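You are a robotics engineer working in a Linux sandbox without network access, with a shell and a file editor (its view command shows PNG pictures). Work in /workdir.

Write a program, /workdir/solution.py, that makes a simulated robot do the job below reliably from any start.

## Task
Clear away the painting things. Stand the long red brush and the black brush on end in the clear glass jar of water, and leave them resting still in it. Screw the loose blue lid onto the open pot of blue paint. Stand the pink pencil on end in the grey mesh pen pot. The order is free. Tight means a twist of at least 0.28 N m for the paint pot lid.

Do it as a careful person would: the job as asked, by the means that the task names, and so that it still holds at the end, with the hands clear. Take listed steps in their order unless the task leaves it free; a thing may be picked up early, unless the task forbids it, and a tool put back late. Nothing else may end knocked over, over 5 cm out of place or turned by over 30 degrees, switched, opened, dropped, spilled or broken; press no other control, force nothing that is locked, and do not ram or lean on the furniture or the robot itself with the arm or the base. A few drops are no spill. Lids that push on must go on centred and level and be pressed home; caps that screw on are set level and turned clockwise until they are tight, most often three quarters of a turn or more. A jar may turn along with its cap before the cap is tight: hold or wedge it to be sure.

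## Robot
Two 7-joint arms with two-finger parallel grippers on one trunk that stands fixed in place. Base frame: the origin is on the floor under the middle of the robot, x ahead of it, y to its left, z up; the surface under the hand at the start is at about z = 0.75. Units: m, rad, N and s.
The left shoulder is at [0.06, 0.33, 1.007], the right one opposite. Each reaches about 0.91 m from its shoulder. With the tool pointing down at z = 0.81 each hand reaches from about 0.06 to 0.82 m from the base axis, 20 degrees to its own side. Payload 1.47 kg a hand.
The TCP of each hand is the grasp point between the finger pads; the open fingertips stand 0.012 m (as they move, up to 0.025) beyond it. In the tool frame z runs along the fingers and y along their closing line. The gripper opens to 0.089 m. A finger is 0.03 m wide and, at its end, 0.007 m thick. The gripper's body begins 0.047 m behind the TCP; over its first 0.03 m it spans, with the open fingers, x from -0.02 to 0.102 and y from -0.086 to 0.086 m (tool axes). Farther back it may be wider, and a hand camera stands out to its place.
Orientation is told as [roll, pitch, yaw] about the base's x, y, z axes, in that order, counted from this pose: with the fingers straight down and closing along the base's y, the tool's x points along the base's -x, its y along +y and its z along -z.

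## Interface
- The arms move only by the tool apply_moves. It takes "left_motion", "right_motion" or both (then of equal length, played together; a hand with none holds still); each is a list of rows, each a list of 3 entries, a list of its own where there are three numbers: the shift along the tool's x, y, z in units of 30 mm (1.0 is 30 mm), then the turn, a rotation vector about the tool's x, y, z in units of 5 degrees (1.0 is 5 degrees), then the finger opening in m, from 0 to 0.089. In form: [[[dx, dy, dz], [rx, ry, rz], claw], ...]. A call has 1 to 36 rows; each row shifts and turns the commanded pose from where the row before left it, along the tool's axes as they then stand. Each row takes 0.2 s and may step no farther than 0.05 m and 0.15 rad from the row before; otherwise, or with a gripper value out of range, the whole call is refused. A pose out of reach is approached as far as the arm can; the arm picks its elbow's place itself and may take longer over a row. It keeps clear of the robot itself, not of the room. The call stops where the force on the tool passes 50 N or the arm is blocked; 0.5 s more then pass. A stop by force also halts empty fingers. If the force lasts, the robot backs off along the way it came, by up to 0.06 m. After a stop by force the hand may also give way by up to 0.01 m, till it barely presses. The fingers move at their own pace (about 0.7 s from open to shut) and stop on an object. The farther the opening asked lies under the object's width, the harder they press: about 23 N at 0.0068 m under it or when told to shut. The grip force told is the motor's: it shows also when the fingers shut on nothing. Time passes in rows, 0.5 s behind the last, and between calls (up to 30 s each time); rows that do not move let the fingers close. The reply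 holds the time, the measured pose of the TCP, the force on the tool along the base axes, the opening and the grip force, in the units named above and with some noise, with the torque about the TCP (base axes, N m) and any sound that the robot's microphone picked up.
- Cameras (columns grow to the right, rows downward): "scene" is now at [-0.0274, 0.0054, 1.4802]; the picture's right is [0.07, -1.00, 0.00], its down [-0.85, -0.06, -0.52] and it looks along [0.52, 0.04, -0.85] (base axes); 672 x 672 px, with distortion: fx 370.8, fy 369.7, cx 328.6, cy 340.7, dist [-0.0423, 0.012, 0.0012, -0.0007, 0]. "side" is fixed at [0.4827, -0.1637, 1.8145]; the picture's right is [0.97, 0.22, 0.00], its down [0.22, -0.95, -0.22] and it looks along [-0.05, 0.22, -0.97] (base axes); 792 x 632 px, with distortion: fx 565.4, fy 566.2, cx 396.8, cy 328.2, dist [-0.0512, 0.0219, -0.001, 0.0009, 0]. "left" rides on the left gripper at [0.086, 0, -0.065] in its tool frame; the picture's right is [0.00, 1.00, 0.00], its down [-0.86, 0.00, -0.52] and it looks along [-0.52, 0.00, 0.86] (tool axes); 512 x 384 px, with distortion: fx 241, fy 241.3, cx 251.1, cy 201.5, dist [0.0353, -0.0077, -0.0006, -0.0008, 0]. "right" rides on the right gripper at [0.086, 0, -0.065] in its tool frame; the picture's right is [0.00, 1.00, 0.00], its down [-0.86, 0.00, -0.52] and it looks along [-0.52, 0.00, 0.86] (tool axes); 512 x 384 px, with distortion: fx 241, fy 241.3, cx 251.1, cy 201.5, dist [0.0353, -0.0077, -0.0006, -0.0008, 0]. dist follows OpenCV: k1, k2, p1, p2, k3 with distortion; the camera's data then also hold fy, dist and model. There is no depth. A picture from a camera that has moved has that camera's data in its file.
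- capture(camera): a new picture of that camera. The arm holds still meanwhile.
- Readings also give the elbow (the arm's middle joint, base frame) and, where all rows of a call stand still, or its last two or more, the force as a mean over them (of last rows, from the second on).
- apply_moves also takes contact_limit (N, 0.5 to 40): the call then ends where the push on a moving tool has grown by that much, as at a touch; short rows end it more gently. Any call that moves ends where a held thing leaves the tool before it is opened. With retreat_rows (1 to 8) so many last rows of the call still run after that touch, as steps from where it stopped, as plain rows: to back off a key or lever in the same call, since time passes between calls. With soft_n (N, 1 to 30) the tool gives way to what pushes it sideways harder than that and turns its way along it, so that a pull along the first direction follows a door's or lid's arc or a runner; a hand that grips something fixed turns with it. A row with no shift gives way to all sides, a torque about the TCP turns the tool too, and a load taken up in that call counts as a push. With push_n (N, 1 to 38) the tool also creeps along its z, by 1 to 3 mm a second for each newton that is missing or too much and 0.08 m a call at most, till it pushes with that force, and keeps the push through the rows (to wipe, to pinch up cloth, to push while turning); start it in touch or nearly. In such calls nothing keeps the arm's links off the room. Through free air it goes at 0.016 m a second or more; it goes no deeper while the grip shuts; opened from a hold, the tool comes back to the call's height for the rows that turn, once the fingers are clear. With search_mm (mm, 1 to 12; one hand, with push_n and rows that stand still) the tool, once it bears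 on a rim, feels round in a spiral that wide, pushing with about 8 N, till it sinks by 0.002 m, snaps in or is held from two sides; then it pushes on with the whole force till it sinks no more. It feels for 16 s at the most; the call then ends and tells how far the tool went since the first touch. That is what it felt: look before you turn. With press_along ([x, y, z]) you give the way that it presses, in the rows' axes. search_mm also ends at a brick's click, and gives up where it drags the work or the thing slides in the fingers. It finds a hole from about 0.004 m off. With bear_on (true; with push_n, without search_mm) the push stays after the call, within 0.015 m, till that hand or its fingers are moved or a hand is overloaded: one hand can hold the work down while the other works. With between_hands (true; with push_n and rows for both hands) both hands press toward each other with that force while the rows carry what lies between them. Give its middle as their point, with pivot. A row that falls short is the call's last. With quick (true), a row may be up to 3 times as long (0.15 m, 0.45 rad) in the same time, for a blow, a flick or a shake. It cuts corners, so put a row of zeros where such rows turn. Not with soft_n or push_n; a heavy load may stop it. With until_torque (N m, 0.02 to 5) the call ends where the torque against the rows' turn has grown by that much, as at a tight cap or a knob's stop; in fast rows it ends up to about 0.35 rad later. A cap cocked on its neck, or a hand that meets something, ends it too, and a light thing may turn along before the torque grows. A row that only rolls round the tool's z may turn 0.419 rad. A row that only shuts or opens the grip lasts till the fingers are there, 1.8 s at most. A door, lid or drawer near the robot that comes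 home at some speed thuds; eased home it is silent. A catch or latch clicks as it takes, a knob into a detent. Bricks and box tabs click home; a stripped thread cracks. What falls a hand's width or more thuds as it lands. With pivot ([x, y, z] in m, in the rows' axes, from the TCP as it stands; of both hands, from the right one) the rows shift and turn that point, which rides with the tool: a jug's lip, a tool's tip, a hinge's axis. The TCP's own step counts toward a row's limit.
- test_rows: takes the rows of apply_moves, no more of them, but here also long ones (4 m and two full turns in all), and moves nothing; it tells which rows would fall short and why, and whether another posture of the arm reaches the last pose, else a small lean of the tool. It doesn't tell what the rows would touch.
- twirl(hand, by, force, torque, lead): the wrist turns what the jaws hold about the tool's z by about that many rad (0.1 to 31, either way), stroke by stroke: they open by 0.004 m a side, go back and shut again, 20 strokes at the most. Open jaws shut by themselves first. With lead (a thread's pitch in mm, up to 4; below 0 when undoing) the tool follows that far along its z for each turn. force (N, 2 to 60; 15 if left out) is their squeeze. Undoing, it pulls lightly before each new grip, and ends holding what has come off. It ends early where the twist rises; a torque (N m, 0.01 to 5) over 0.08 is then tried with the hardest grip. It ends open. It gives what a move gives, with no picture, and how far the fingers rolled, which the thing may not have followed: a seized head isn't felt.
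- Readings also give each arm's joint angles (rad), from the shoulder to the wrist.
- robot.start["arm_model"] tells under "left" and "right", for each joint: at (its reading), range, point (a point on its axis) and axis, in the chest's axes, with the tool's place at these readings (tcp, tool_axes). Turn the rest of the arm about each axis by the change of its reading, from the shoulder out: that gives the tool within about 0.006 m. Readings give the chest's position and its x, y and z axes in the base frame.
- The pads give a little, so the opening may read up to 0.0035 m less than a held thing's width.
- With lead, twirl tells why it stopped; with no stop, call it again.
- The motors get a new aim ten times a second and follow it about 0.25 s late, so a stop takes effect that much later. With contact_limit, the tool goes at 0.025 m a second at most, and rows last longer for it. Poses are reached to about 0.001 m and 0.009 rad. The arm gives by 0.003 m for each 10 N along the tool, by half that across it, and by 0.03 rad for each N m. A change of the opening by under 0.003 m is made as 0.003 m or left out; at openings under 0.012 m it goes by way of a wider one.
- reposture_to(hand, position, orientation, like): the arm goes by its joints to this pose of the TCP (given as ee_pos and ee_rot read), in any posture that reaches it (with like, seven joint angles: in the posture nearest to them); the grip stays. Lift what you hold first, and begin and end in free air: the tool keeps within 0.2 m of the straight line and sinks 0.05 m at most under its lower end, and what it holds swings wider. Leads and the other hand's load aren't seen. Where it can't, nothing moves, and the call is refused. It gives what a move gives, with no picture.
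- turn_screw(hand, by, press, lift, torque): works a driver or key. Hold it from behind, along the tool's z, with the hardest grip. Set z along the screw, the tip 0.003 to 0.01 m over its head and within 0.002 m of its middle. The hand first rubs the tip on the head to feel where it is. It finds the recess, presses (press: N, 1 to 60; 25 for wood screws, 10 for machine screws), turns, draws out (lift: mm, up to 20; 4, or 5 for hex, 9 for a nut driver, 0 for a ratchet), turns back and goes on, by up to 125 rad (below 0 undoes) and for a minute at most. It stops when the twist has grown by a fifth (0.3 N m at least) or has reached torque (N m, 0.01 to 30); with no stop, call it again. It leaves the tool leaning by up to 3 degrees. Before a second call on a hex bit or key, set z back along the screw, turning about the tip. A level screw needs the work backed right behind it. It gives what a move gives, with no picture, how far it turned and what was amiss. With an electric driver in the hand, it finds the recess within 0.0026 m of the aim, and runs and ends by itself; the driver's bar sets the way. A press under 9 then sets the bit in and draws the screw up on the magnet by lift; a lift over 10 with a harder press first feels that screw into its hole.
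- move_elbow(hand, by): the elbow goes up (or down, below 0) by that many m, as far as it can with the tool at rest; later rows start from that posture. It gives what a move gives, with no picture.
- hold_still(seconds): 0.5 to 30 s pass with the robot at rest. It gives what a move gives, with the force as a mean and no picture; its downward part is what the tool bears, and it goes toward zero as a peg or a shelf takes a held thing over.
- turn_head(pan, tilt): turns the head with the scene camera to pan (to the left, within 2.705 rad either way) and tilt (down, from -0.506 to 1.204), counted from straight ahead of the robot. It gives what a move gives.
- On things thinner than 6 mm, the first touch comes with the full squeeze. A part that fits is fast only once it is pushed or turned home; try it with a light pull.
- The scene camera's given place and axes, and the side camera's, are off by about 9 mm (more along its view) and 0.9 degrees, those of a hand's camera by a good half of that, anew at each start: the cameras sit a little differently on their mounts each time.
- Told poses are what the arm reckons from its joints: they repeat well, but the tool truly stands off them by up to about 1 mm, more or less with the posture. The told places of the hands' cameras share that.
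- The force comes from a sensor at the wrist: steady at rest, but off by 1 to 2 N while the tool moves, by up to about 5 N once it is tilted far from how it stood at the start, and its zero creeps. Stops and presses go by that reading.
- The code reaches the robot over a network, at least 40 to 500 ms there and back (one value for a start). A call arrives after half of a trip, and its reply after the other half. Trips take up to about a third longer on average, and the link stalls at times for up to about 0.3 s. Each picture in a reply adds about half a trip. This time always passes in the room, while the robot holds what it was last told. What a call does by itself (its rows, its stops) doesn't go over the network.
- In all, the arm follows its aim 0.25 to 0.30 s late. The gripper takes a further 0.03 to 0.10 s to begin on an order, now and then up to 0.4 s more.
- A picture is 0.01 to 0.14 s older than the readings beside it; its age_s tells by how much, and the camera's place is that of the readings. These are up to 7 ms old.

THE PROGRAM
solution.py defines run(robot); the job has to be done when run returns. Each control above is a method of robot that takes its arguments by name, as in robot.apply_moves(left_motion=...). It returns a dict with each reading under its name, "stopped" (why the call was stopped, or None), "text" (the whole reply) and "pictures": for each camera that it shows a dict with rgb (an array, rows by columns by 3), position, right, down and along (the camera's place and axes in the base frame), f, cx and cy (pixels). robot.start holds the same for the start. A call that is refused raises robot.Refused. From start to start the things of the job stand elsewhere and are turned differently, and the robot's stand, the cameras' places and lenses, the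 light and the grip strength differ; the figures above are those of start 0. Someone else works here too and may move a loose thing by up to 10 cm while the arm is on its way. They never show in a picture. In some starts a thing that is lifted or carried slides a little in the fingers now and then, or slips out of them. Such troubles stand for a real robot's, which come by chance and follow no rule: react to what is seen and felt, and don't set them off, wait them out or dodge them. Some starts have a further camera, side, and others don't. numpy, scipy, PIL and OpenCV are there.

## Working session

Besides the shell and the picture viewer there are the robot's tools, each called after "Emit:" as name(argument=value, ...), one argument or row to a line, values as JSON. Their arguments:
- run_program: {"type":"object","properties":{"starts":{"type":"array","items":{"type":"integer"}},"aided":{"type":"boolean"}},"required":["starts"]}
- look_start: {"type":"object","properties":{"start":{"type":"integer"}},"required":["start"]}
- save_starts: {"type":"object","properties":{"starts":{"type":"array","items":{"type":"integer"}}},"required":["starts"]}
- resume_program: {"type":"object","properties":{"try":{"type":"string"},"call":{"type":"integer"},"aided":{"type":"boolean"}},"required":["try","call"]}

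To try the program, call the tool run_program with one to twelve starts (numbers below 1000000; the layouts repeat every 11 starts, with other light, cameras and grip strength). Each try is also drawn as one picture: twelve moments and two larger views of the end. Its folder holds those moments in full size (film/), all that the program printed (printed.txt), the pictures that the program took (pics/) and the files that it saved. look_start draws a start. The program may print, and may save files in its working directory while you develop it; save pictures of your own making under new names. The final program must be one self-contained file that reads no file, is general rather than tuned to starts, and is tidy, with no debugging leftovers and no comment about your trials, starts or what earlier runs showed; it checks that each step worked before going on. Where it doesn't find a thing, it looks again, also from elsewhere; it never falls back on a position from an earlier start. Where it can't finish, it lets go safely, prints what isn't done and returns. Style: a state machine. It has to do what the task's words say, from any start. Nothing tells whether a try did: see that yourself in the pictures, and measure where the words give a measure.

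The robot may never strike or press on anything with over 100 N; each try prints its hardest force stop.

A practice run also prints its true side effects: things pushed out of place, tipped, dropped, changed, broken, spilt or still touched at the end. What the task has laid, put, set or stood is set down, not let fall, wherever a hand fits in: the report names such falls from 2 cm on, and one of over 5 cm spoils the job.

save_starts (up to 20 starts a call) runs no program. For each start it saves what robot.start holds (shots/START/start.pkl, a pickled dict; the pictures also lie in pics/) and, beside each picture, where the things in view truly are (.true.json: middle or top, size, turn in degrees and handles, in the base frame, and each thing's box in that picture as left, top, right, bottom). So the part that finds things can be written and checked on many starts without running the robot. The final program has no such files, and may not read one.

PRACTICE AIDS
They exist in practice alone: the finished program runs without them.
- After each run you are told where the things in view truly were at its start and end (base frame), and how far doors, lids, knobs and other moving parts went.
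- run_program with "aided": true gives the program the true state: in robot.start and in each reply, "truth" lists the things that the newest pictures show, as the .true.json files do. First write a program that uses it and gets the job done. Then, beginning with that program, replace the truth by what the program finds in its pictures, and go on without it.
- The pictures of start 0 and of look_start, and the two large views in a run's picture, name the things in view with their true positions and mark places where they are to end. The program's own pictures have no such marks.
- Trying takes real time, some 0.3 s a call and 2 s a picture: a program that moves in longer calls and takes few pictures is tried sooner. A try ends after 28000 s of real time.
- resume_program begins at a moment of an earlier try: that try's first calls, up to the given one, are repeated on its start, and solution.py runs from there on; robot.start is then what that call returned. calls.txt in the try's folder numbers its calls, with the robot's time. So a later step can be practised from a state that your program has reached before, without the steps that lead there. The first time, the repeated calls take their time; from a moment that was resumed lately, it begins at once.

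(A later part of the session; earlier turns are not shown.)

```bash
cd /workdir; cat src/10_geometry.py src/20_robot.py src/30_scene.py
```

```text
"""Clears away the painting things: the lid is screwed onto the paint pot, the pencil
is stood in the pen pot and both brushes are stood, bristles down, in the jar."""
import enum
import functools
import itertools
import math
from collections import Counter, namedtuple

import cv2
import numpy as np
from scipy.optimize import least_squares
from scipy.spatial import cKDTree
from scipy.spatial.transform import Rotation
from scipy.special import erf

# ---------------------------------------------------------------------------- geometry

HANDS = ("left", "right")
OTHER = {"left": "right", "right": "left"}
UP = np.array([0.0, 0.0, 1.0])
TOOL_DOWN = np.diag([-1.0, 1.0, -1.0])
TABLE = 0.75
WIDE_OPEN = 0.089
rad = math.radians


def unit(v):
    v = np.asarray(v, float)
    return v / np.maximum(np.linalg.norm(v, axis=-1, keepdims=True), 1e-12)


def heading(angle):
    return np.array([math.cos(angle), math.sin(angle), 0.0])


def around(step, first=0):
    """Angles all the way round, from degrees."""
    return np.radians(np.arange(first, first + 360, step))


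def ring(centre, radius, count):
    angles = around(360 / count)
    return centre + radius * np.column_stack([np.cos(angles), np.sin(angles), np.zeros(count)])


def rotation(vector):
    return Rotation.from_rotvec(vector).as_matrix()


def rotation_vector(matrix):
    return Rotation.from_matrix(matrix).as_rotvec()


def tool_axes(z, x):
    """The orientation with the fingers along z and the camera towards x."""
    z = unit(z)
    x = unit(x - np.dot(x, z) * z)
    return np.column_stack([x, np.cross(z, x), z])


def at_height(xy, height):
    return np.array([xy[0], xy[1], TABLE + height])


def segment_distance(points, a, b):
    along = np.clip(np.sum((points - a) * (b - a), axis=-1) / (np.sum((b - a) ** 2, axis=-1) + 1e-12), 0.0, 1.0)
    return np.linalg.norm(points - a - along[..., None] * (b - a), axis=-1)


class Pose(namedtuple("Pose", "p R")):
    """A place and the axes there, as the columns of R."""

    def world(self, local):
        return self.p + np.asarray(local) @ self.R.T

    def local(self, world):
        return (np.asarray(world) - self.p) @ self.R

    def shifted(self, by):
        return Pose(self.p + by, self.R)

    def turned(self, vector, about):
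        turn = rotation(vector)
        return Pose(about + turn @ (self.p - about), turn @ self.R)

    def backed(self, by):
        return self.shifted(-by * self.R[:, 2])

    def leaned(self, angle):
        """With the wrist leaned towards the robot, for a longer reach."""
        return self.turned((0.0, -angle, 0.0), self.p)

    def gap(self, goal):
        return np.linalg.norm(goal.p - self.p), np.linalg.norm(rotation_vector(self.R.T @ goal.R))


def subdivide(poses, step, turn):
    """The poses with others put in between, no farther apart than step and turn."""
    path = [poses[0]]
    for a, b in zip(poses, poses[1:]):
        shift, turning = b.p - a.p, rotation_vector(a.R.T @ b.R)
        count = max(1, math.ceil(np.linalg.norm(shift) / step), math.ceil(np.linalg.norm(turning) / turn))
        shares = np.arange(1, count + 1)[:, None] / count
        path += map(Pose, a.p + shares * shift, a.R @ rotation(shares * turning))
    return path


# --------------------------------------------------------------------- the robot's shape

FINGER_HALF_WIDTH = 0.016
LINK_BALLS, CAMERA_BALLS = 10, 6
CAMERA_PLACE = np.array([0.086, 0.0, -0.065])
CAMERA_AXES = np.column_stack([[0, 1, 0], unit([-0.857, 0, -0.515]), unit([-0.515, 0, 0.857])])


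def fingertip(opening):
    """How far the fingertips stand beyond the TCP; the fingers swing on links."""
    return math.sqrt(0.055 ** 2 - (opening / 2 - 0.009) ** 2) - 0.0304


def balls(xs, ys, zs, radius):
    return [(x, y, z, radius) for x in xs for y in ys for z in zs]


def ball_chain(a, b, radius, count):
    return [(*point, radius) for point in np.linspace(a, b, count)]


@functools.lru_cache(maxsize=None)
def hand_balls(opening):
    """The hand as balls (x, y, z, radius) in the tool frame."""
    tip, half = fingertip(opening), opening / 2
    across = np.linspace(-0.0125, 0.0125, 4)
    shape = []
    for side in (-1, 1):
        knuckle = (0.0, side * (0.047 + 0.35 * opening), -0.038 - 0.34 * opening)
        shape += balls(across, [side * (half + 0.0035)], [tip - 0.0035, tip - 0.009], 0.0035)
        shape += balls([-0.0095, 0, 0.0095], [side * (half + 0.0065)],
                       tip - np.array([0.017, 0.026, 0.035]), 0.0065)
        shape += balls([-0.006, 0.006], [side * (half + 0.008)], [tip - 0.047, tip - 0.06], 0.009)
        shape += ball_chain((0, side * (half + 0.012), tip - 0.046), knuckle, 0.008, 5)
        shape += ball_chain(knuckle, (0, side * 0.04, -0.085), 0.009, 4)
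        shape += balls([-0.011, 0.011], side * np.array([0.009, 0.026, 0.043]), [-0.056], 0.01)
    for z, radius, reach in ((-0.07, 0.023, 0.029), (-0.09, 0.028, 0.023), (-0.115, 0.033, 0.016)):
        shape += balls([0], [-reach, 0, reach], [z], radius)
    shape += balls([0], [0], np.linspace(-0.145, -0.27, 6), 0.042)
    shape += [(0, 0.045, -0.165, 0.014)]
    shape += balls([-0.05], [-0.01, 0.01], [-0.087, -0.1, -0.113], 0.009)
    shape += ball_chain((0.035, 0, -0.12), (0.08, 0, -0.088), 0.008, 5)
    shape += [(0.093, 0, -0.077, 0.021)]
    return np.array(shape)


def place_balls(shape, p, R):
    """Balls of the tool frame in the base frame, for one pose or for many."""
    centres = np.asarray(p)[..., None, :] + shape[:, :3] @ np.swapaxes(R, -1, -2)
    radii = np.broadcast_to(shape[:, 3:], centres.shape[:-1] + (1,))
    return np.concatenate([centres, radii], axis=-1)


def lowest(balls):
    return (balls[..., 2] - balls[..., 3]).min()


class Kinematics:
    """One arm's joints. All methods work on many postures (rows of seven angles) at once."""

    def __init__(self, model, chest):
        self.zero = np.array(model["at"])
        self.low, self.high = np.array(model["range"]).T
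        self.points = chest.world(model["point"])
        self.axes = unit(np.array(model["axis"]) @ chest.R.T)
        self.tool = Pose(chest.world(model["tcp"]), chest.R @ np.array(model["tool_axes"]).T)
        self.shoulder = self.points[0]

    def forward(self, postures):
        """Each joint's point and axis, and the tool's place and axes."""
        count = len(postures)
        turn, shift = np.tile(np.eye(3), (count, 1, 1)), np.zeros((count, 3))
        points, axes = np.empty((count, 7, 3)), np.empty((count, 7, 3))
        for j, (point, axis) in enumerate(zip(self.points, self.axes)):
            points[:, j], axes[:, j] = turn @ point + shift, turn @ axis
            angle = (postures[:, j] - self.zero[j])[:, None, None]
            cross = np.cross(np.eye(3), axis)
            turn = turn @ (np.eye(3) + np.sin(angle) * cross + (1 - np.cos(angle)) * (cross @ cross))
            shift = points[:, j] - turn @ point
        return points, axes, turn @ self.tool.p + shift, turn @ self.tool.R

    def solve(self, p, R, postures, rounds):
        """Postures near the given ones that reach the poses, and which of them do."""
        for _ in range(rounds + 1):
            solved = postures
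            points, axes, tcp, tool = self.forward(postures)
            error = np.hstack([p - tcp, 0.3 * rotation_vector(R @ np.swapaxes(tool, 1, 2))])
            slopes = np.concatenate([np.cross(axes, tcp[:, None] - points), 0.3 * axes], axis=2)
            normal = np.swapaxes(slopes, 1, 2) @ slopes + 2e-4 * np.eye(6)
            step = (slopes @ np.linalg.solve(normal, error[..., None]))[..., 0]
            step /= np.maximum(1.0, np.abs(step).max(axis=1, keepdims=True) / 0.6)
            postures = np.clip(postures + step, self.low, self.high)
        return solved, np.linalg.norm(error, axis=1) < 0.002

    def limit_margin(self, postures):
        return np.minimum(postures - self.low, self.high - postures).min(axis=-1)

    @staticmethod
    def link_balls(points, axes):
        """The upper arm, the forearm and the wrist as balls."""
        shoulder, elbow, wrist = points[:, 1], points[:, 3], points[:, 5]
        forearm = wrist + axes[:, 4] * np.sum((elbow - wrist) * axes[:, 4], axis=1, keepdims=True)
        parts = [(shoulder + (elbow - shoulder) * s, 0.085) for s in (0.35, 0.7, 1.0)]
        parts += [(forearm + (wrist - forearm) * s, 0.068) for s in np.linspace(0, 0.8, 5)]
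        parts += [(wrist + axes[:, 5] * s, 0.052) for s in (-0.035, 0.035)]
        return np.stack([np.column_stack([c, np.full(len(c), r)]) for c, r in parts], axis=1)
# ------------------------------------------------------------------------------- motion


class Setback(Exception):
    """A step did not go as planned; the state machine looks again and goes on from there."""


Load = namedtuple("Load", "name place balls")


class Arm:
    """Commands one arm and keeps its commanded pose, its finger opening and its load."""

    def __init__(self, body, name):
        start = body.readings
        self.body, self.robot, self.name = body, body.robot, name
        chest = Pose(np.array(start["chest position"]), np.array(start["chest axes"]).T)
        self.kinematics = Kinematics(start["arm_model"][name], chest)
        self.side = np.sign(self.kinematics.shoulder[1])
        self.aim = self.pose
        self.claw = WIDE_OPEN
        self.load = None

    def read(self, key):
        return np.array(self.body.readings[f"{self.name}_{key}"])

    @property
    def pose(self):
        turn = Rotation.from_euler("xyz", self.read("ee_rot")).as_matrix()
        return Pose(self.read("ee_pos"), turn @ TOOL_DOWN)

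    @property
    def posture(self):
        return self.read("joint angles")

    @property
    def opening(self):
        return float(self.read("opening"))

    def shape(self, opening=None):
        """The hand and what it holds, as balls in the tool frame."""
        hand = hand_balls(round(self.opening if opening is None else opening, 3))
        return hand if self.load is None else np.vstack([hand, self.load.balls])

    def holds(self):
        """Whether something stands between the fingers and keeps them from closing."""
        return self.opening > self.claw + 0.003

    def balls(self):
        """The whole arm as it stands, as balls in the base frame."""
        points, axes, _, _ = self.kinematics.forward(self.posture[None])
        return np.vstack([Kinematics.link_balls(points, axes)[0], place_balls(self.shape(), *self.pose)])

    def wrench_about(self, point):
        """The force on the tool and its torque about the point, as two rows."""
        force = self.read("contact_force")
        return np.array([force, self.read("ft_torque") + np.cross(self.pose.p - point, force)])

    def _rows(self, path):
        return [[(a.local(b.p) / 0.03).tolist(), (rotation_vector(a.R.T @ b.R) / rad(5)).tolist(), self.claw]
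                for a, b in zip(path, path[1:])]

    def _play(self, rows, **options):
        return self.body.note(self.robot.apply_moves(**{f"{self.name}_motion": rows}, **options))

    def reaches(self, *poses):
        rows = self._rows(subdivide([self.aim, *poses], 0.1, 0.4))
        return "fall short" not in self.robot.test_rows(**{f"{self.name}_motion": rows})["text"]

    def move(self, *poses, step=0.035, turn=0.13, **options):
        """Goes through the poses in straight lines. Returns why it stopped early, or None."""
        path = subdivide([self.aim, *poses], step, turn)
        for first in range(0, len(path) - 1, 36):
            part = path[first:first + 37]
            stopped = self._play(self._rows(part), **options)["stopped"]
            distance, angle = self.pose.gap(part[-1])
            on_course = distance < 0.004 and angle < 0.05
            self.aim = part[-1] if on_course and not stopped and "push_n" not in options else self.pose
            if stopped:
                return stopped
            if not on_course and "push_n" not in options:
                return "fell short"
        return None

    def go(self, *poses, **options):
        """Like move, for a way that has to be free."""
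        stopped = self.move(*poses, **options)
        if stopped == "fell short" and self.pose.gap(poses[-1])[0] < 0.015:
            stopped = self.move(poses[-1], **options)
        if stopped:
            raise Setback(f"the {self.name} arm was stopped: {stopped}")

    def settle(self, pose):
        """Goes to the pose and takes out what the arm is left short of it."""
        self.go(pose)
        for _ in range(3):
            error = pose.p - self.pose.p
            if np.linalg.norm(error[:2]) < 0.0002:
                break
            self.go(self.aim.shifted(error))

    def feel(self, *poses, step=0.002, force=2.0):
        """Goes slowly through the poses. Returns whether it touched something on the way."""
        return self.move(*poses, step=step, contact_limit=force) not in (None, "fell short")

    def touch_down(self, depth, force=1.5):
        """Goes down till the tool bears on something with that force, by the depth at most.

        Returns where the push acts, as a level shift from the TCP, or None if nothing is met."""
        start = self.aim
        self.go(*[start] * 3)
        unloaded = self.wrench_about(self.pose.p)
        self.feel(start.shifted(-depth * UP), step=0.0012)
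        for z in np.arange(self.aim.p[2] - 0.0006, start.p[2] - depth, -0.0006):
            self.go(*[Pose(np.append(start.p[:2], z), start.R)] * 3)
            push, torque = self.wrench_about(self.pose.p) - unloaded
            if push[2] > force:
                return np.cross(UP, torque) / push[2]
        return None

    def set_fingers(self, opening):
        self.claw = float(np.clip(opening, 0.0, WIDE_OPEN))
        self._play([[[0, 0, 0], [0, 0, 0], self.claw]] * 2)
        if self.pose.gap(self.aim)[0] > 0.003:
            self.aim = self.pose
        return self.opening

    def release(self, opening):
        self.load = None
        self.set_fingers(opening)

    def swing(self, posture, pose=None, halvings=2):
        """Goes by its joints to the posture, in parts if need be. Returns False if the robot refuses."""
        if pose is None:
            _, _, p, R = self.kinematics.forward(posture[None])
            pose = Pose(p[0], R[0])
        angles = Rotation.from_matrix(pose.R @ TOOL_DOWN).as_euler("xyz")
        try:
            reply = self.robot.reposture_to(hand=self.name, position=pose.p.tolist(),
                                            orientation=angles.tolist(), like=posture.tolist())
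        except self.robot.Refused:
            return (halvings > 0 and self.swing((self.posture + posture) / 2, None, halvings - 1)
                    and self.swing(posture, pose, halvings - 1))
        self.body.note(reply)
        distance, angle = self.pose.gap(pose)
        self.aim = pose if distance < 0.003 and angle < 0.03 else self.pose
        if reply["stopped"]:
            raise Setback(f"the {self.name} arm was stopped: {reply['stopped']}")
        return True


class Body:
    """The robot: its two arms and its newest readings."""

    def __init__(self, robot):
        self.robot, self.readings = robot, robot.start
        self.arms = {name: Arm(self, name) for name in HANDS}

    def note(self, reply):
        self.readings = reply
        return reply

    def other(self, arm):
        return self.arms[OTHER[arm.name]]

    def rest(self, seconds=0.5):
        self.note(self.robot.hold_still(seconds=seconds))
# ------------------------------------------------------------------------ what is where

Round = namedtuple("Round", "radius height bore floor")
ROUNDS = {
    "jar": Round(0.033, 0.088, 0.029, 0.004),
    "pen pot": Round(0.040, 0.098, 0.037, 0.004),
    "open pot": Round(0.026, 0.050, 0.0, 0.0),
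    "closed pot": Round(0.026, 0.056, 0.0, 0.0),
    "lid": Round(0.024, 0.012, 0.0, 0.0),
}
Slender = namedtuple("Slender", "length radius grips vessel either_end")
STICKS = {
    "pencil": Slender(0.150, 0.0035, (0.132, 0.126), "pen pot", True),
    "black brush": Slender(0.180, 0.0036, (0.116, 0.124, 0.110), "jar", False),
    "red brush": Slender(0.225, 0.0046, (0.126, 0.138, 0.116), "jar", False),
}
CLUTTER_HEIGHT = 0.035
NEAR_EDGE = 0.46


class Stick(namedtuple("Stick", "foot top")):
    """A brush or pencil by its two ends. The foot of a brush is the tip of its bristles."""

    @property
    def direction(self):
        return unit(self.top - self.foot)

    @property
    def middle(self):
        return (self.foot + self.top) / 2

    def point(self, from_foot):
        return self.foot + np.multiply.outer(from_foot, self.direction)

    @property
    def stands(self):
        return self.direction[2] > 0.6

    def reversed(self):
        return Stick(self.top, self.foot)

    def balls(self, radius):
        return np.array(ball_chain(self.foot, self.top, radius, 30))


def cylinder_distance(points, xy, radius, top):
    outward = np.hypot(points[..., 0] - xy[0], points[..., 1] - xy[1]) - radius
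    upward = points[..., 2] - top
    return np.hypot(np.maximum(outward, 0), np.maximum(upward, 0)) + np.minimum(np.maximum(outward, upward), 0)


class Scene:
    """The things of the job as last seen, and everything else that the arms must keep off."""

    def __init__(self):
        self.rounds = {}
        self.sticks = {}
        self.clutter = None

    def move_round(self, name, xy):
        """Notes a round thing's new place. What stands in it has gone along."""
        shift = np.append(xy - self.rounds[name], 0.0)
        self.rounds[name] = xy
        for inside, stick in self.sticks.items():
            if stick.stands and STICKS[inside].vessel == name:
                self.sticks[inside] = Stick(stick.foot + shift, stick.top + shift)

    def balls(self, ignore=()):
        """The round things, roughly, as balls."""
        chains = [ball_chain(at_height(xy, 0.01), at_height(xy, ROUNDS[name].height - 0.01), ROUNDS[name].radius, 4)
                  for name, xy in self.rounds.items() if name not in ignore]
        return np.reshape(chains, (-1, 4)) + (0, 0, 0, 0.004)

    def clearance(self, balls, ignore=()):
        """The least gap between the balls (last two axes) and whatever is not ignored."""
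        points = balls[..., :3]
        gaps = [cylinder_distance(points, (-0.03, 0.0), 0.08, 1.6)]
        if "table" not in ignore:
            gaps.append(points[..., 2] - TABLE)
        gaps += [cylinder_distance(points, xy, ROUNDS[name].radius, TABLE + ROUNDS[name].height)
                 for name, xy in self.rounds.items() if name not in ignore]
        gaps += [segment_distance(points, *stick) - STICKS[name].radius
                 for name, stick in self.sticks.items() if name not in ignore]
        return (np.min(gaps, axis=0) - balls[..., 3]).min(axis=-1)

    def clutter_gap(self, balls):
        """Like clearance, to whatever on the table is not bare wood and no thing of the job."""
        above = np.maximum(balls[..., 2] - TABLE - CLUTTER_HEIGHT, 0)
        return (np.hypot(self.clutter.distance(balls), above) - balls[..., 3]).min(axis=-1)

    def tightness(self, shape, poses, least, wanted, ignore=()):
        """The cost of moving the balls through the poses: infinite with a gap under the least."""
        path = subdivide(poses, 0.015, 0.12)
        balls = place_balls(shape, np.array([a.p for a in path]), np.array([a.R for a in path]))
        gap = self.clearance(balls, ignore).min()
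        if gap < least:
            return math.inf
        return squeeze(gap, wanted) + 0.5 * squeeze(max(self.clutter_gap(balls).min(), 0.0), 0.012)


def squeeze(gap, wanted):
    """The cost of passing nearer to something than wanted."""
    return 3.0 * np.maximum(0.0, 1.0 - gap / wanted) ** 2


def gap_between(balls, others):
    """The least gap between the balls (last two axes) and one set of others."""
    gaps = np.full(balls.shape[:-1], np.inf)
    for radius in np.unique(others[:, 3]):
        near, _ = cKDTree(others[others[:, 3] == radius, :3]).query(balls[..., :3], distance_upper_bound=0.3)
        gaps = np.minimum(gaps, near - radius)
    return (gaps - balls[..., 3]).min(axis=-1)


# ----------------------------------------------------------------------------- planning

Route = namedtuple("Route", "cost poses detail")
Plan = namedtuple("Plan", "cost arm route postures")
USUAL_POSTURE = np.array([0.4, 0.2, -0.2, 1.9, 0.0, 1.0, 0.0])
POSTURE_SPREAD = np.array([0.7, 0.5, 0.7, 0.4, 1.1, 0.6, 1.8])


class Planner:
    """Chooses among routes (tool poses joined by straight lines) and travels to their start."""

    def __init__(self, body, scene):
        self.body, self.scene = body, scene
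        self.random = np.random.default_rng(0)

    def plans(self, arm, routes, most=48, tries=14, keep_off=None):
        """The routes that the arm can follow, its links clear of the balls to keep off, the best first."""
        routes = sorted((route for route in routes if route.cost < math.inf), key=lambda route: route.cost)
        for first in range(0, len(routes), most):
            found = self._follow(arm, routes[first:first + most], tries, keep_off)
            if found:
                return found
        return []

    def _follow(self, arm, routes, tries, keep_off):
        kinematics = arm.kinematics
        count = len(routes) * tries
        postures = USUAL_POSTURE + self.random.normal(size=(count, 7)) * POSTURE_SPREAD
        postures[::tries] = arm.posture
        postures = np.clip(postures, kinematics.low + 0.1, kinematics.high - 0.1)
        alive, strain, passed = np.ones(count, bool), np.zeros(count), []
        for k in range(len(routes[0].poses)):
            p = np.repeat([route.poses[k].p for route in routes], tries, axis=0)
            R = np.repeat([route.poses[k].R for route in routes], tries, axis=0)
            before = postures
            postures, reached = kinematics.solve(p, R, postures, 8 if k else 25)
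            points, axes, _, _ = kinematics.forward(postures)
            links = kinematics.link_balls(points, axes)
            room = self.scene.clearance(links)
            if keep_off is not None:
                room = np.minimum(room, gap_between(links, keep_off) - 0.03)
            margin = kinematics.limit_margin(postures)
            alive &= reached & (margin > 0.12) & (room > 0.012) & (postures[:, 3] > 0.52)
            alive &= (postures[:, 3] < 2.85) & (points[:, 3, 2] > TABLE + 0.25)
            if k:
                alive &= np.abs(postures - before).max(axis=1) < 1.2
            strain = np.maximum(strain, 2.0 * np.maximum(0, 0.5 - margin) + 15 * np.maximum(0, 0.06 - room)
                                + 3.0 * (1.32 - points[:, 3, 2]) + 0.12 * np.abs(postures[:, 2])
                                + 1.5 * np.maximum(0, 0.12 - arm.side * points[:, 3, 1])
                                + 0.8 * np.maximum(0, np.abs(postures[:, 3] - 1.8) - 0.6)
                                + 0.6 * np.maximum(0, np.abs(postures[:, 4]) - 1.5))
            passed.append(postures)
        passed = np.stack(passed, axis=1)
        cost = strain + 0.03 * np.abs(passed[:, 0] - arm.posture).sum(axis=1)
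        cost = np.where(alive, cost, np.inf).reshape(len(routes), tries)
        found = [Plan(route.cost + cost[i].min(), arm, route, passed[i * tries + cost[i].argmin()])
                 for i, route in enumerate(routes) if np.isfinite(cost[i].min())]
        return sorted(found, key=lambda plan: plan.cost)

    def arm_balls(self, arm, postures, opening=None):
        points, axes, p, R = arm.kinematics.forward(postures)
        return np.concatenate([Kinematics.link_balls(points, axes), place_balls(arm.shape(opening), p, R)], axis=1)

    def room(self, arm, postures):
        """How far the whole arm keeps from the scene, the other arm and its own base."""
        balls = self.arm_balls(arm, postures)
        room = np.minimum(self.scene.clearance(balls), gap_between(balls, self.body.other(arm).balls()))
        far_end = balls[:, 7:]
        for each in self.body.arms.values():
            base = cylinder_distance(far_end, each.kinematics.shoulder, 0.075, each.kinematics.shoulder[2] + 0.07)
            room = np.minimum(room, (base - far_end[..., 3]).min(axis=1))
        reach = (np.hypot(balls[..., 0] - 0.2, 0.8 * balls[..., 1]) + balls[..., 3]).max(axis=1)
        return np.minimum(room, 0.8 - reach)

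    def _leg_is_free(self, arm, a, b):
        postures = np.linspace(a, b, 3 + int(np.abs(b - a).max() / 0.05))
        room = self.room(arm, postures)
        steps = np.arange(len(room))
        wanted = np.minimum(0.04, np.minimum(room[0] + 0.004 * steps, room[-1] + 0.004 * steps[::-1]) - 0.006)
        return bool(np.all(room >= wanted))

    def _raised(self, arm, posture, by):
        _, _, p, R = arm.kinematics.forward(posture[None])
        raised, reached = arm.kinematics.solve(p + by * UP, R, posture[None], 12)
        return [raised[0]] if reached[0] else []

    def _ways(self, arm, goal):
        start = arm.posture
        yield [goal]
        for by in (0.07, 0.15):
            out, into = self._raised(arm, start, by), self._raised(arm, goal, by)
            yield from (out + [goal], into + [goal], out + into + [goal])
        kinematics = arm.kinematics
        for spread in np.linspace(0.15, 0.7, 40):
            via = (start + goal) / 2 + self.random.normal(size=7) * spread
            via[1] -= 0.3
            via = np.clip(via, kinematics.low + 0.15, kinematics.high - 0.15)
            if self.room(arm, via[None])[0] > 0.05:
                yield from ([via, goal], out + [via] + into + [goal])

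    @staticmethod
    def _strays(arm, postures):
        """Whether the hand swings high, or out past the table's edge, on its way through the postures."""
        path = np.vstack([np.linspace(a, b, 15) for a, b in zip(postures, postures[1:])])
        x, y, z = arm.kinematics.forward(path)[2].T
        return (x.min() < min(x[0], x[-1], NEAR_EDGE) - 0.02 or z.max() > max(z[0], z[-1]) + 0.16
                or np.abs(y).max() > max(abs(y[0]), abs(y[-1]), 0.5) + 0.03)

    def travel(self, plan, over_table=False):
        """Takes the arm to the start of the plan's route. Returns False if no way is free."""
        arm, goal = plan.arm, plan.postures[0]
        if self.room(arm, goal[None])[0] < 0.008:
            return False
        for way in self._ways(arm, goal):
            if over_table and self._strays(arm, [arm.posture] + way):
                continue
            if all(self._leg_is_free(arm, a, b) for a, b in zip([arm.posture] + way, way)):
                return all(arm.swing(via) for via in way[:-1]) and arm.swing(goal, plan.route.poses[0])
        return False

    def begin(self, plans, what):
        """Travels to the start of the best plan that the robot agrees to, and returns that plan.

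        What the hand holds is carried over the table and no higher than need be, if there is such a way."""
        for choosy, plan in itertools.product((True, False), plans[:8]):
            arm, poses = plan.arm, plan.route.poses
            if self.travel(plan, choosy and arm.load is not None) and (len(poses) < 2 or arm.reaches(*poses[1:])):
                return plan
        raise Setback(f"found no way to {what}")

    def park(self, arm):
        """Puts the arm out of the way, high at its own side."""
        place = np.array([0.34, 0.50 * arm.side, TABLE + 0.33])
        if np.linalg.norm(arm.pose.p - place) > 0.01:
            routes = [Route(0.0, [Pose(place, tool_axes(-UP, heading(rad(a))))], None) for a in range(0, 360, 45)]
            self.begin(self.plans(arm, routes), f"park the {arm.name} arm")
```

```bash
cd /workdir; cat src/60_eyes.py src/70_handling.py src/75_lid.py
```

```text
# ------------------------------------------------------------------------------ looking

SURVEY_SPOTS = ((0.55, 0.28), (0.56, 0.04), (0.56, -0.08), (0.53, -0.33))
MORE_SURVEY_SPOTS = ((0.47, 0.44), (0.66, 0.20), (0.45, 0.10), (0.45, -0.16), (0.66, -0.22), (0.47, -0.48))
CALIBRATION_POSES = (
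    (0, 0.000, 0.000, 0.155), (45, 0.055, 0.070, 0.155), (90, 0.000, 0.000, 0.270),
    (135, 0.055, -0.070, 0.155), (180, 0.000, 0.000, 0.155),
)
SAFE_HEIGHT = 0.14


class Eyes:
    """Takes pictures with the hands' cameras and keeps the scene up to date from them."""

    def __init__(self, body, scene, planner):
        self.body, self.scene, self.planner = body, scene, planner
        self.corrections = {}

    def take(self, arm):
        picture = self.body.robot.capture(camera=arm.name)["pictures"][arm.name]
        own = place_balls(hand_balls(round(arm.opening, 3)), *arm.pose)[:-CAMERA_BALLS]
        other = self.body.other(arm)
        others = other.balls()[:None if other.load is None else -len(other.load.balls)]
        return View(picture, self.corrections.get(arm.name, np.zeros(6)), np.vstack([own, others]))

    def look_down(self, arm, spot, height=0.39):
        self.planner.park(self.body.other(arm))
        routes = [Route(0.02 * lean, [viewpoint(at_height(spot, 0), height, rad(90 - lean), math.pi, roll)], None)
                  for lean in (0, 12, 26) for roll in around(45)]
        self.planner.begin(self.planner.plans(arm, routes), "look down at the table")
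        return self.take(arm)

    def look_across(self, arm, vessel, stick, across, keep_off, tried):
        """Takes the camera to a place not yet tried, from where it sees the vessel and the stick over it."""
        kind, xy = ROUNDS[vessel], self.scene.rounds[vessel]
        points = np.vstack([ring(at_height(xy, FACES[vessel].height), kind.radius, 6),
                            stick.point(np.linspace(0.0, 0.095, 6))])
        in_the_way = np.vstack([self.body.other(arm).balls()[:LINK_BALLS + len(hand_balls(0.0))],
                                self.scene.balls((vessel,))])
        routes = []
        for distance, elevation, azimuth, roll in itertools.product(
                (0.26, 0.33, 0.4, 0.48), (38, 50), around(15), around(90)):
            pose = viewpoint(at_height(xy, kind.height + 0.01), distance, rad(elevation), azimuth, roll)
            hand = place_balls(hand_balls(WIDE_OPEN), *pose)
            if self.scene.clearance(hand) < 0.03 or gap_between(hand, keep_off) < 0.04:
                continue
            cost = 8 * np.mean(unseen(pose, points, np.vstack([in_the_way, hand[:-CAMERA_BALLS]])))
            cost += 4 * sum(np.linalg.norm(pose.world(CAMERA_PLACE) - place) < 0.12 for place in tried)
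            cost += 2.5 * (1.0 - abs(heading(azimuth) @ across)) + 4 * distance + 0.015 * elevation
            routes.append(Route(cost, [pose], None))
        plans = self.planner.plans(arm, routes, most=120, tries=8, keep_off=keep_off)
        self.planner.begin(plans, f"look at the {vessel}")
        return self.take(arm)

    def calibrate(self, arm):
        """Finds how the camera sits on its mount, from pictures of the lid from several sides."""
        spots = [spot for spot in SURVEY_SPOTS + MORE_SURVEY_SPOTS if spot[1] * arm.side > -0.1]
        for spot in sorted(spots, key=lambda spot: abs(spot[1])):
            lid = find_round(self.look_down(arm, spot), "lid")
            if lid:
                break
        else:
            raise Setback("the lid is nowhere to be seen")
        target, routes = at_height(lid.place, 0.0), []
        inward = unit(np.cross(UP, (arm.kinematics.shoulder - target) * (1, 1, 0)))
        for lean, first in itertools.product(np.radians([0, 18, 36]), around(15)):
            poses = []
            for turn, *offset in CALIBRATION_POSES:
                R = rotation(lean * inward) @ tool_axes(-UP, heading(first - rad(turn)))
                pose = Pose(target - R @ offset, R)
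                height = lowest(place_balls(hand_balls(WIDE_OPEN), *pose)) - TABLE
                poses.append(pose.backed(max(0.0, SAFE_HEIGHT - height) / math.cos(lean)))
            routes.append(Route(2 * lean, poses, None))
        plan = self.planner.begin(self.planner.plans(arm, routes, most=72), "look at the lid")
        views = []
        for pose in plan.route.poses:
            arm.go(pose)
            views.append(self.take(arm))
        correction = fit_mount(views, lid.place)
        if correction is None:
            raise Setback("the pictures of the lid do not agree")
        self.corrections[arm.name] = correction

    def survey(self):
        """Looks the table over, from more places if a thing is missing, and sets up the scene anew."""
        views, rounds, sticks = [], {}, {}
        for spots in (SURVEY_SPOTS, None, MORE_SURVEY_SPOTS):
            if spots is None:
                spots = [rounds[name] for name in {STICKS[name].vessel for name in STICKS if name not in sticks}
                         if name in rounds]
            views += [self.look_down(self.body.arms["left" if spot[1] > 0 else "right"], spot) for spot in spots]
            rounds = read_rounds(views, self.scene.rounds)
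            sticks = {name: seen.place for name in STICKS if (seen := read_stick(views, name, rounds))}
            if len(sticks) == len(STICKS) and len(rounds) + ("closed pot" in rounds) == 4:
                break
        self.scene.rounds, self.scene.sticks = rounds, sticks
        self.scene.clutter = Clutter(views, self.scene)

    def refresh(self, view, needed=None):
        """Follows the loose things in view to where they are now. Returns whether the needed one is seen."""
        found = False
        for name, xy in self.scene.rounds.items():
            seen = find_round(view, name, xy, 0.48 if name == needed else 0.7)
            if seen and (name == needed or np.linalg.norm(seen.place - xy) > 0.01):
                self.scene.move_round(name, seen.place)
                found |= name == needed
        for name, stick in self.scene.sticks.items():
            seen = not stick.stands and find_lying(view, name, stick, 0.42 if name == needed else 0.62)
            if seen and lies_free(seen.place, self.scene.rounds):
                self.scene.sticks[name] = seen.place
                found |= name == needed
        return found

    def locate(self, view, name):
        if not self.refresh(view, name):
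            raise Setback(f"the {name} is not where it was")
# ----------------------------------------------------------------------------- handling

HOVER = 0.125


class Handling:
    """What the work on the lid and the work on the sticks have in common."""

    def __init__(self, body, scene, planner, eyes):
        self.body, self.scene, self.planner, self.eyes = body, scene, planner, eyes

    def reach_for(self, name, routes, arms=None):
        """Hovers over the thing with one of the arms and looks, anew if it has moved. Returns the arm and its way."""
        for _ in range(4):
            choice = routes()
            plans = [self.planner.plans(arm, choice) for arm in arms or self.body.arms.values()]
            if not any(plans):
                return None, None
            plans = min(filter(None, plans), key=lambda found: found[0].cost)
            arm = plans[0].arm
            self.planner.park(self.body.other(arm))
            plan = self.planner.begin(plans, f"reach the {name}")
            self.eyes.locate(self.eyes.take(arm), name)
            for route in routes():
                distance, angle = route.poses[-1].gap(plan.route.poses[-1])
                if route.detail == plan.route.detail and route.cost < math.inf and distance < 0.02 and angle < 0.2:
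                    return arm, route
        raise Setback(f"the {name} does not stay in one place")

    def lay_down(self, arm):
        """Lays what the hand holds on a free stretch of the table and goes up again."""
        load = arm.load
        height = (load.balls[:, 2] + load.balls[:, 3]).max()
        spots = [(x, y) for x in np.arange(0.47, 0.68, 0.03) for y in np.arange(-0.42, 0.43, 0.03)]
        routes = []
        for angle in around(30):
            R = tool_axes(-UP, heading(angle))
            places = np.array([at_height(spot, height) for spot in spots])
            thing, hand = place_balls(load.balls, places, R), place_balls(arm.shape(), places, R)
            gap = self.scene.clearance(hand, ("table",))
            cost = (squeeze(gap, 0.04) + squeeze(self.scene.clearance(thing, ("table",)), 0.08)
                    + 4 * np.linalg.norm(places - arm.pose.p, axis=1) + 0.3 * arm.pose.gap(Pose(places, R))[1])
            free = (gap > 0.015) & (self.scene.clutter_gap(thing) > 0.012) & (thing[..., 0].min(axis=1) > NEAR_EDGE)
            routes += [Route(cost[i], [Pose(places[i] + HOVER * UP, R), Pose(places[i], R)], None)
                       for i in np.flatnonzero(free)]
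        hover, down = self.planner.begin(self.planner.plans(arm, routes), f"lay the {load.name} down").route.poses
        self.eyes.refresh(self.eyes.take(arm))
        if self.scene.tightness(arm.shape(), [hover, down], 0.004, 0.004, ("table",)) == math.inf:
            raise Setback("the free place is taken")
        if not arm.feel(down.shifted(-0.03 * UP), step=0.005):
            raise Setback(f"the {load.name} does not meet the table")
        arm.release(arm.opening + 0.014)
        arm.go(hover)
        arm.set_fingers(WIDE_OPEN)

    def let_go(self, arm):
        """As a last resort, lowers what the hand holds where it is and opens only once it is borne."""
        start = arm.pose
        if arm.feel(Pose(at_height(start.p, 0.0), start.R), step=0.005):
            arm.release(arm.opening + 0.014)
            arm.move(start)

    def withdraw(self, arm):
        """Takes a low hand up to free air, backwards first if that is the freer way."""
        start = arm.pose
        rise = max(0.0, TABLE + 0.22 - start.p[2]) * UP
        if arm.load is None:
            arm.set_fingers(max(arm.claw, arm.opening + 0.012 * arm.holds()))
            ways = [[start.backed(by), start.backed(by).shifted(rise)] for by in (0.0, 0.04, 0.08)]
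        else:
            ways = [[start.shifted(rise + 0.04 * UP * (abs(start.R[2, 2]) < 0.9))]]

        def room(way):
            path = subdivide([start] + way, 0.01, 0.1)
            balls = place_balls(arm.shape(), np.array([a.p for a in path]), start.R)
            gaps = np.minimum(self.scene.clearance(balls), gap_between(balls, self.body.other(arm).balls()))
            return np.minimum(gaps - 0.01, 0.0).sum()

        if rise.any():
            arm.move(*max(ways, key=room), step=0.01, contact_limit=10)
        if arm.load is None:
            arm.set_fingers(WIDE_OPEN)
# ------------------------------------------------------------------------------ the lid

LID = ROUNDS["lid"]
POTS = ("open pot", "closed pot")
ROOM_TO_CLOSE, SQUEEZE = 0.014, 0.018
LID_OPENING, POT_OPENING = 2 * LID.radius + ROOM_TO_CLOSE, 0.07
LID_IN_HAND = 0.0115
LID_TOP_ON_RIM = 0.062
LID_TOP_OFF_RIM = 0.0595
LID_TOP_SCREWED = 0.054
MOST_TURN = rad(450)
TIGHT_AIM = 0.45
TIGHT_ENOUGH = 0.39
Stroke = namedtuple("Stroke", "heading first last")


class LidWork(Handling):
    """Puts the lid on the paint pot and screws it tight."""

    @staticmethod
    def _grip_round(arm, name, hover, grasp):
        kind = ROUNDS[name]
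        arm.set_fingers(2 * kind.radius + ROOM_TO_CLOSE)
        arm.go(hover, grasp.shifted((kind.height + 0.01) * UP))
        arm.go(grasp, step=0.005, contact_limit=4)
        if abs(arm.set_fingers(2 * kind.radius - SQUEEZE) - 2 * kind.radius + 0.0005) > 0.0035:
            raise Setback(f"the fingers did not close on the {name}")

    def _taking_routes(self, name, top):
        """Down onto the lid, whose top is at that height."""
        place, routes = at_height(self.scene.rounds[name], top + LID_IN_HAND), []
        for angle in around(15):
            grasp = Pose(place, tool_axes(-UP, heading(angle)))
            way = [grasp.shifted(0.1 * UP), grasp]
            cost = self.scene.tightness(hand_balls(LID_OPENING), way, 0.003, 0.02, ("table", name))
            routes.append(Route(cost, way, angle))
        return routes

    def _seating_routes(self, pot):
        """Down onto the pot, turned so that the wrist has room for a long turn of the lid."""
        place, routes = at_height(pot, LID_TOP_SCREWED + LID_IN_HAND), []
        for angle, turn in itertools.product(around(10), np.radians([200, 100, 40])):
            seated = Pose(place, tool_axes(-UP, heading(angle)))
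            way = [seated.shifted(0.085 * UP)] + [seated.turned(-part * UP, place) for part in np.linspace(0, turn, 5)]
            cost = self.scene.tightness(hand_balls(LID_OPENING), way, 0.003, 0.015, POTS)
            routes.append(Route(cost - turn, way, turn))
        return routes

    def _carriers(self, pot):
        """The arms that get both at the lid and over the pot, if it stands there."""
        legs = self._taking_routes("lid", LID.height), self._seating_routes(pot)
        return [arm for arm in self.body.arms.values() if all(self.planner.plans(arm, leg) for leg in legs)]

    def take(self):
        """Picks the lid up. Returns the arm, or None if no arm could bring the lid onto the pot."""
        arms = self._carriers(self.scene.rounds["open pot"])
        if not arms:
            return None
        arm, route = self.reach_for("lid", lambda: self._taking_routes("lid", LID.height), arms)
        if arm is None:
            raise Setback("no hand gets at the lid")
        self._lift_lid(arm, *route.poses)
        del self.scene.rounds["lid"]
        return arm

    def take_off_if_askew(self):
        """Looks how the lid lies on the pot. Returns the arm that has taken it off again, or None if it sits well."""
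        arm, route = self.reach_for("closed pot", lambda: self._taking_routes("closed pot", LID_TOP_ON_RIM))
        disc = arm and self._see_lid_on_pot(arm)
        if disc is None or self._sits(disc, LID_TOP_OFF_RIM):
            return None
        hover, grasp = route.poses
        self._lift_lid(arm, hover, Pose(disc.centre + LID_IN_HAND * UP, grasp.R))
        self.scene.rounds["open pot"] = self.scene.rounds.pop("closed pot")
        return arm

    def _lift_lid(self, arm, hover, grasp):
        self._grip_round(arm, "lid", hover, grasp)
        self._note_lid(arm, np.array([0.0, 0.0, LID_IN_HAND]))
        arm.go(hover)

    @staticmethod
    def _note_lid(arm, top):
        arm.load = Load("lid", top, np.column_stack([ring(top + (0, 0, 0.006), 0.018, 12), np.full(12, 0.006)]))

    def _see_held_lid(self, arm, view, face, most_tilt):
        """The middle of the lid's top in the base frame, if the lid still lies well in the fingers."""
        disc = fit_lid(view, arm.pose.world(arm.load.place), face) if arm.holds() else None
        if disc is None:
            raise Setback("the lid is no longer in the hand")
        top = arm.pose.local(disc.centre)
        self._note_lid(arm, top)
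        if disc.tilt > most_tilt or abs(top[0]) > 0.008 or abs(top[2] - LID_IN_HAND) > 0.006:
            raise Setback("the lid has slid in the fingers")
        return disc.centre

    def seat(self, arm):
        """Sets the lid level onto the pot's neck. Returns how far the wrist may turn from there."""
        route, nudge, misses = self._plan_over_pot(arm), np.zeros(3), 0
        for _ in range(10):
            hover, view = route.poses[0], self.eyes.take(arm)
            top = self._see_held_lid(arm, view, LID_IN_FINGERS, rad(4))
            self.eyes.locate(view, "open pot")
            over_rim = at_height(self.scene.rounds["open pot"], LID_TOP_ON_RIM + 0.005)
            if np.linalg.norm((over_rim - top)[:2]) > 0.015:
                route = self._plan_over_pot(arm)
                continue
            arm.settle(Pose(arm.pose.p + over_rim + nudge - top, hover.R))
            bearing = arm.touch_down(0.018, force=3.0)
            if bearing is not None:
                if self._is_seated(arm):
                    return route.detail
                # A lid that is off centre bears on the rim with the side to which it has to go.
                nudge += 0.0011 * unit((bearing - arm.pose.R @ arm.load.place) * (1, 1, 0))
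                misses += 1
                if misses > 3:
                    arm.move(arm.aim, arm.aim, arm.aim, push_n=8, search_mm=4)
                    if self._is_seated(arm):
                        return route.detail
            arm.go(Pose(at_height(arm.pose.p, hover.p[2] - TABLE), hover.R))
        raise Setback("the lid does not go onto the pot")

    def _plan_over_pot(self, arm):
        plans = self.planner.plans(arm, self._seating_routes(self.scene.rounds["open pot"]))
        return self.planner.begin(plans, "get the lid over the pot").route

    def _is_seated(self, arm):
        height = self._see_held_lid(arm, self.eyes.take(arm), LID_IN_FINGERS_ON_POT, rad(8))[2] - TABLE
        return LID_TOP_SCREWED - 0.002 < height < LID_TOP_OFF_RIM

    def start_thread(self, arm, turn):
        """Turns the lid most of the way down, pressing so that the table holds the pot back."""
        axis, start = arm.pose.world(arm.load.place), arm.aim
        turning = [start.turned(-part * UP, axis) for part in np.linspace(0, turn, 26)]
        arm.move(*[start] * 4, *turning, turn=0.15, push_n=12)
        self.scene.rounds.pop("open pot")
        self.scene.rounds["closed pot"] = arm.pose.world(arm.load.place)[:2]
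        arm.release(LID_OPENING)
        arm.go(arm.aim.shifted(0.06 * UP))
        arm.set_fingers(WIDE_OPEN)
        self._check_lid(arm, LID_TOP_OFF_RIM)

    def _see_lid_on_pot(self, arm):
        top = at_height(self.scene.rounds["closed pot"], LID_TOP_SCREWED)
        return fit_lid(self.eyes.take(arm), top, FACES["closed pot"])

    @staticmethod
    def _sits(disc, highest):
        """Whether the lid is level and no higher on the pot than it should be."""
        return disc.tilt < rad(5) and LID_TOP_SCREWED - 0.004 < disc.centre[2] - TABLE < highest

    def _check_lid(self, arm, highest):
        disc = self._see_lid_on_pot(arm)
        if disc is None or not self._sits(disc, highest):
            raise Setback("the lid does not sit right on the pot")
        self.scene.rounds["closed pot"] = disc.centre[:2]

    def _holding_route(self, pot, angle):
        """The hand that holds the pot comes in low along the heading, its camera on top."""
        u, pitch = heading(angle), rad(25)
        low, past = 0.003 + FINGER_HALF_WIDTH * math.cos(pitch), 0.010 - FINGER_HALF_WIDTH * math.sin(pitch)
        hold = Pose(at_height(pot, low) + past * u, tool_axes(math.cos(pitch) * u - math.sin(pitch) * UP, UP))
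        hold = hold.backed(fingertip(0.052))
        before = hold.shifted(0.03 * UP - 0.06 * u)
        way = [before.shifted(0.12 * UP), before, hold]
        return Route(self.scene.tightness(hand_balls(POT_OPENING), way, 0.004, 0.02, ("table", *POTS)), way, angle)

    def _turning_route(self, pot, stroke):
        """The hand that turns the lid leans away from the other one and swings round the pot's axis."""
        u, lean, axis = heading(stroke.heading), rad(22), at_height(pot, 0.044)
        grip = Pose(axis, tool_axes(-math.sin(lean) * u - math.cos(lean) * UP, u)).backed(fingertip(0.047))
        first, last = grip.turned(stroke.first * UP, axis), grip.turned(stroke.last * UP, axis)
        way = [first.backed(0.1).shifted(0.04 * u), first.backed(0.03), first, last, last.backed(0.09)]
        cost = self.scene.tightness(hand_balls(LID_OPENING), way, 0.004, 0.02, POTS)
        return Route(cost - 2 * (stroke.first - stroke.last), way, stroke)

    def _tightening_plans(self, pot):
        """Pairs of plans, for the holding arm and the turning arm, the best first."""
        holding = [self._holding_route(pot, angle) for angle in around(10)]
        turning = [self._turning_route(pot, Stroke(route.detail, rad(first), rad(last)))
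                   for route in holding if route.cost < math.inf for first, last in ((17, -17), (17, -1), (1, -17))]
        pairs = []
        for holder in self.body.arms.values():
            turner = self.body.other(holder)
            holds = {plan.route.detail: plan for plan in self.planner.plans(holder, holding, tries=24)}
            wanted = [route for route in turning if route.detail.heading in holds]
            for turn in self.planner.plans(turner, wanted, most=120, tries=20):
                hold = holds[turn.route.detail.heading]
                links = self.planner.arm_balls(turner, turn.postures)[:, :LINK_BALLS].reshape(-1, 4)
                gap = gap_between(self.planner.arm_balls(holder, hold.postures), links).min()
                if gap > 0.03:
                    pairs.append((hold.cost + turn.cost + squeeze(gap, 0.08), hold, turn))
        return [pair[1:] for pair in sorted(pairs, key=lambda pair: pair[0])]

    @property
    def pot_name(self):
        return "closed pot" if "closed pot" in self.scene.rounds else "open pot"

    def _pot_passes(self, place):
        """Whether the pot can go straight to the place and stand there."""
        start, radius = self.scene.rounds[self.pot_name], ROUNDS[self.pot_name].radius
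        path = np.array(ball_chain(at_height(start, 0.01), at_height(place, 0.01), radius, 10))
        return self.scene.clearance(path[1:], ("table", *POTS)) > 0.005

    def roomy_place(self):
        """The nearest place to which the pot can go straight and where the hands get at it."""
        pot, radius = self.scene.rounds[self.pot_name], ROUNDS[self.pot_name].radius
        for distance in (0.03, 0.06, 0.09, 0.12, 0.16):
            found = []
            for place in ring(at_height(pot, 0.0), distance, 12):
                if (self._pot_passes(place) and self.scene.clutter_gap(np.append(place, radius)[None]) > 0
                        and (self.pot_name == "closed pot" or self._carriers(place))):
                    found += [(hold.cost + turn.cost, *place[:2]) for hold, turn in self._tightening_plans(place)[:1]]
            if found:
                return np.array(min(found)[1:])
        raise Setback("there is no room for the hands at the paint pot")

    def move_pot(self, place):
        """Takes the pot by its body and moves it, level and barely off the table, to the place."""
        name = self.pot_name

        def routes():
            found = []
            for angle, lean in itertools.product(around(15), np.radians([0, -20, 20])):
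                R = tool_axes(-UP, heading(angle)) @ rotation([0, lean, 0])
                start, end = (Pose(at_height(xy, 0.021), R).backed(fingertip(0.052))
                              for xy in (self.scene.rounds[name], place))
                way = [start.shifted(0.12 * UP), start, end, end.shifted(0.1 * UP)]
                cost = self.scene.tightness(hand_balls(0.066), way, 0.003, 0.02, ("table", name))
                found.append(Route(cost + abs(lean) if self._pot_passes(place) else math.inf, way, (angle, lean)))
            return found

        arm, route = self.reach_for(name, routes)
        if arm is None:
            raise Setback("no hand gets at the paint pot")
        hover, start, end, away = route.poses
        self._grip_round(arm, name, hover, start)
        arm.go(arm.aim.shifted(0.004 * UP), end.shifted(0.004 * UP), step=0.006)
        arm.feel(end.shifted(-0.01 * UP))
        self.scene.rounds[name] = place
        arm.release(0.066)
        arm.go(away)
        arm.set_fingers(WIDE_OPEN)
        self.eyes.locate(self.eyes.take(arm), name)

    def tighten(self):
        """Holds the pot with one hand and turns the lid with the other. Returns the twist, or None without room."""
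        planned = self.scene.rounds["closed pot"]
        for hold, turn in self._tightening_plans(planned)[:5]:
            holder, turner = hold.arm, turn.arm
            self.planner.park(holder)
            if (self.planner.travel(turn) and turner.reaches(*turn.route.poses[1:])
                    and self.planner.travel(hold) and holder.reaches(*hold.route.poses[1:])):
                break
        else:
            return None
        turner.set_fingers(LID_OPENING)
        holder.set_fingers(POT_OPENING)
        self.eyes.locate(self.eyes.take(turner), "closed pot")
        pot = self.scene.rounds["closed pot"]
        holding, turning = self._holding_route(pot, hold.route.detail), self._turning_route(pot, turn.route.detail)
        if np.linalg.norm(pot - planned) > 0.015 or holding.cost + turning.cost == math.inf:
            raise Setback("the paint pot has been moved")
        holder.go(*holding.poses[:2])
        holder.go(holding.poses[2], step=0.01, contact_limit=4)
        if abs(holder.set_fingers(0.035) - 0.051) > 0.004:
            raise Setback("the fingers did not close on the paint pot")
        self.eyes.locate(self.eyes.take(turner), "closed pot")
        turning = self._turning_route(self.scene.rounds["closed pot"], turning.detail)
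        twist = self._turn_till_tight(holder, turner, turning)
        turner.go(turner.aim.backed(0.09))
        holder.set_fingers(POT_OPENING)
        holder.go(*holding.poses[1::-1])
        for arm in (holder, turner):
            arm.set_fingers(WIDE_OPEN)
        self._check_lid(turner, LID_TOP_SCREWED + 0.003)
        return twist

    def _turn_till_tight(self, holder, turner, route):
        near, first = route.poses[1:3]
        axis, stroke = at_height(self.scene.rounds["closed pot"], 0.0), route.detail.first - route.detail.last

        def twist_now():
            return (turner.wrench_about(axis) - holder.wrench_about(axis))[1, 2] / 2

        turner.go(near)
        for _ in range(int(MOST_TURN / stroke)):
            turner.go(first, step=0.01, contact_limit=6)
            unloaded = twist_now()
            if abs(turner.set_fingers(2 * LID.radius - SQUEEZE) - 2 * LID.radius) > 0.003:
                raise Setback("the fingers did not close on the lid")
            turned = twist = most = 0.0
            while turned < stroke and twist < TIGHT_AIM:
                turned = min(stroke, turned + rad(6 if twist < 0.2 else 3))
                turner.go(first.turned(-turned * UP, axis))
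                twist = twist_now() - unloaded
                most = max(most, twist)
            turner.set_fingers(LID_OPENING)
            if most > TIGHT_ENOUGH:
                return most
            turner.go(turner.aim.backed(0.015), first.backed(0.015))
        raise Setback("the lid turns on and on without getting tight")
```

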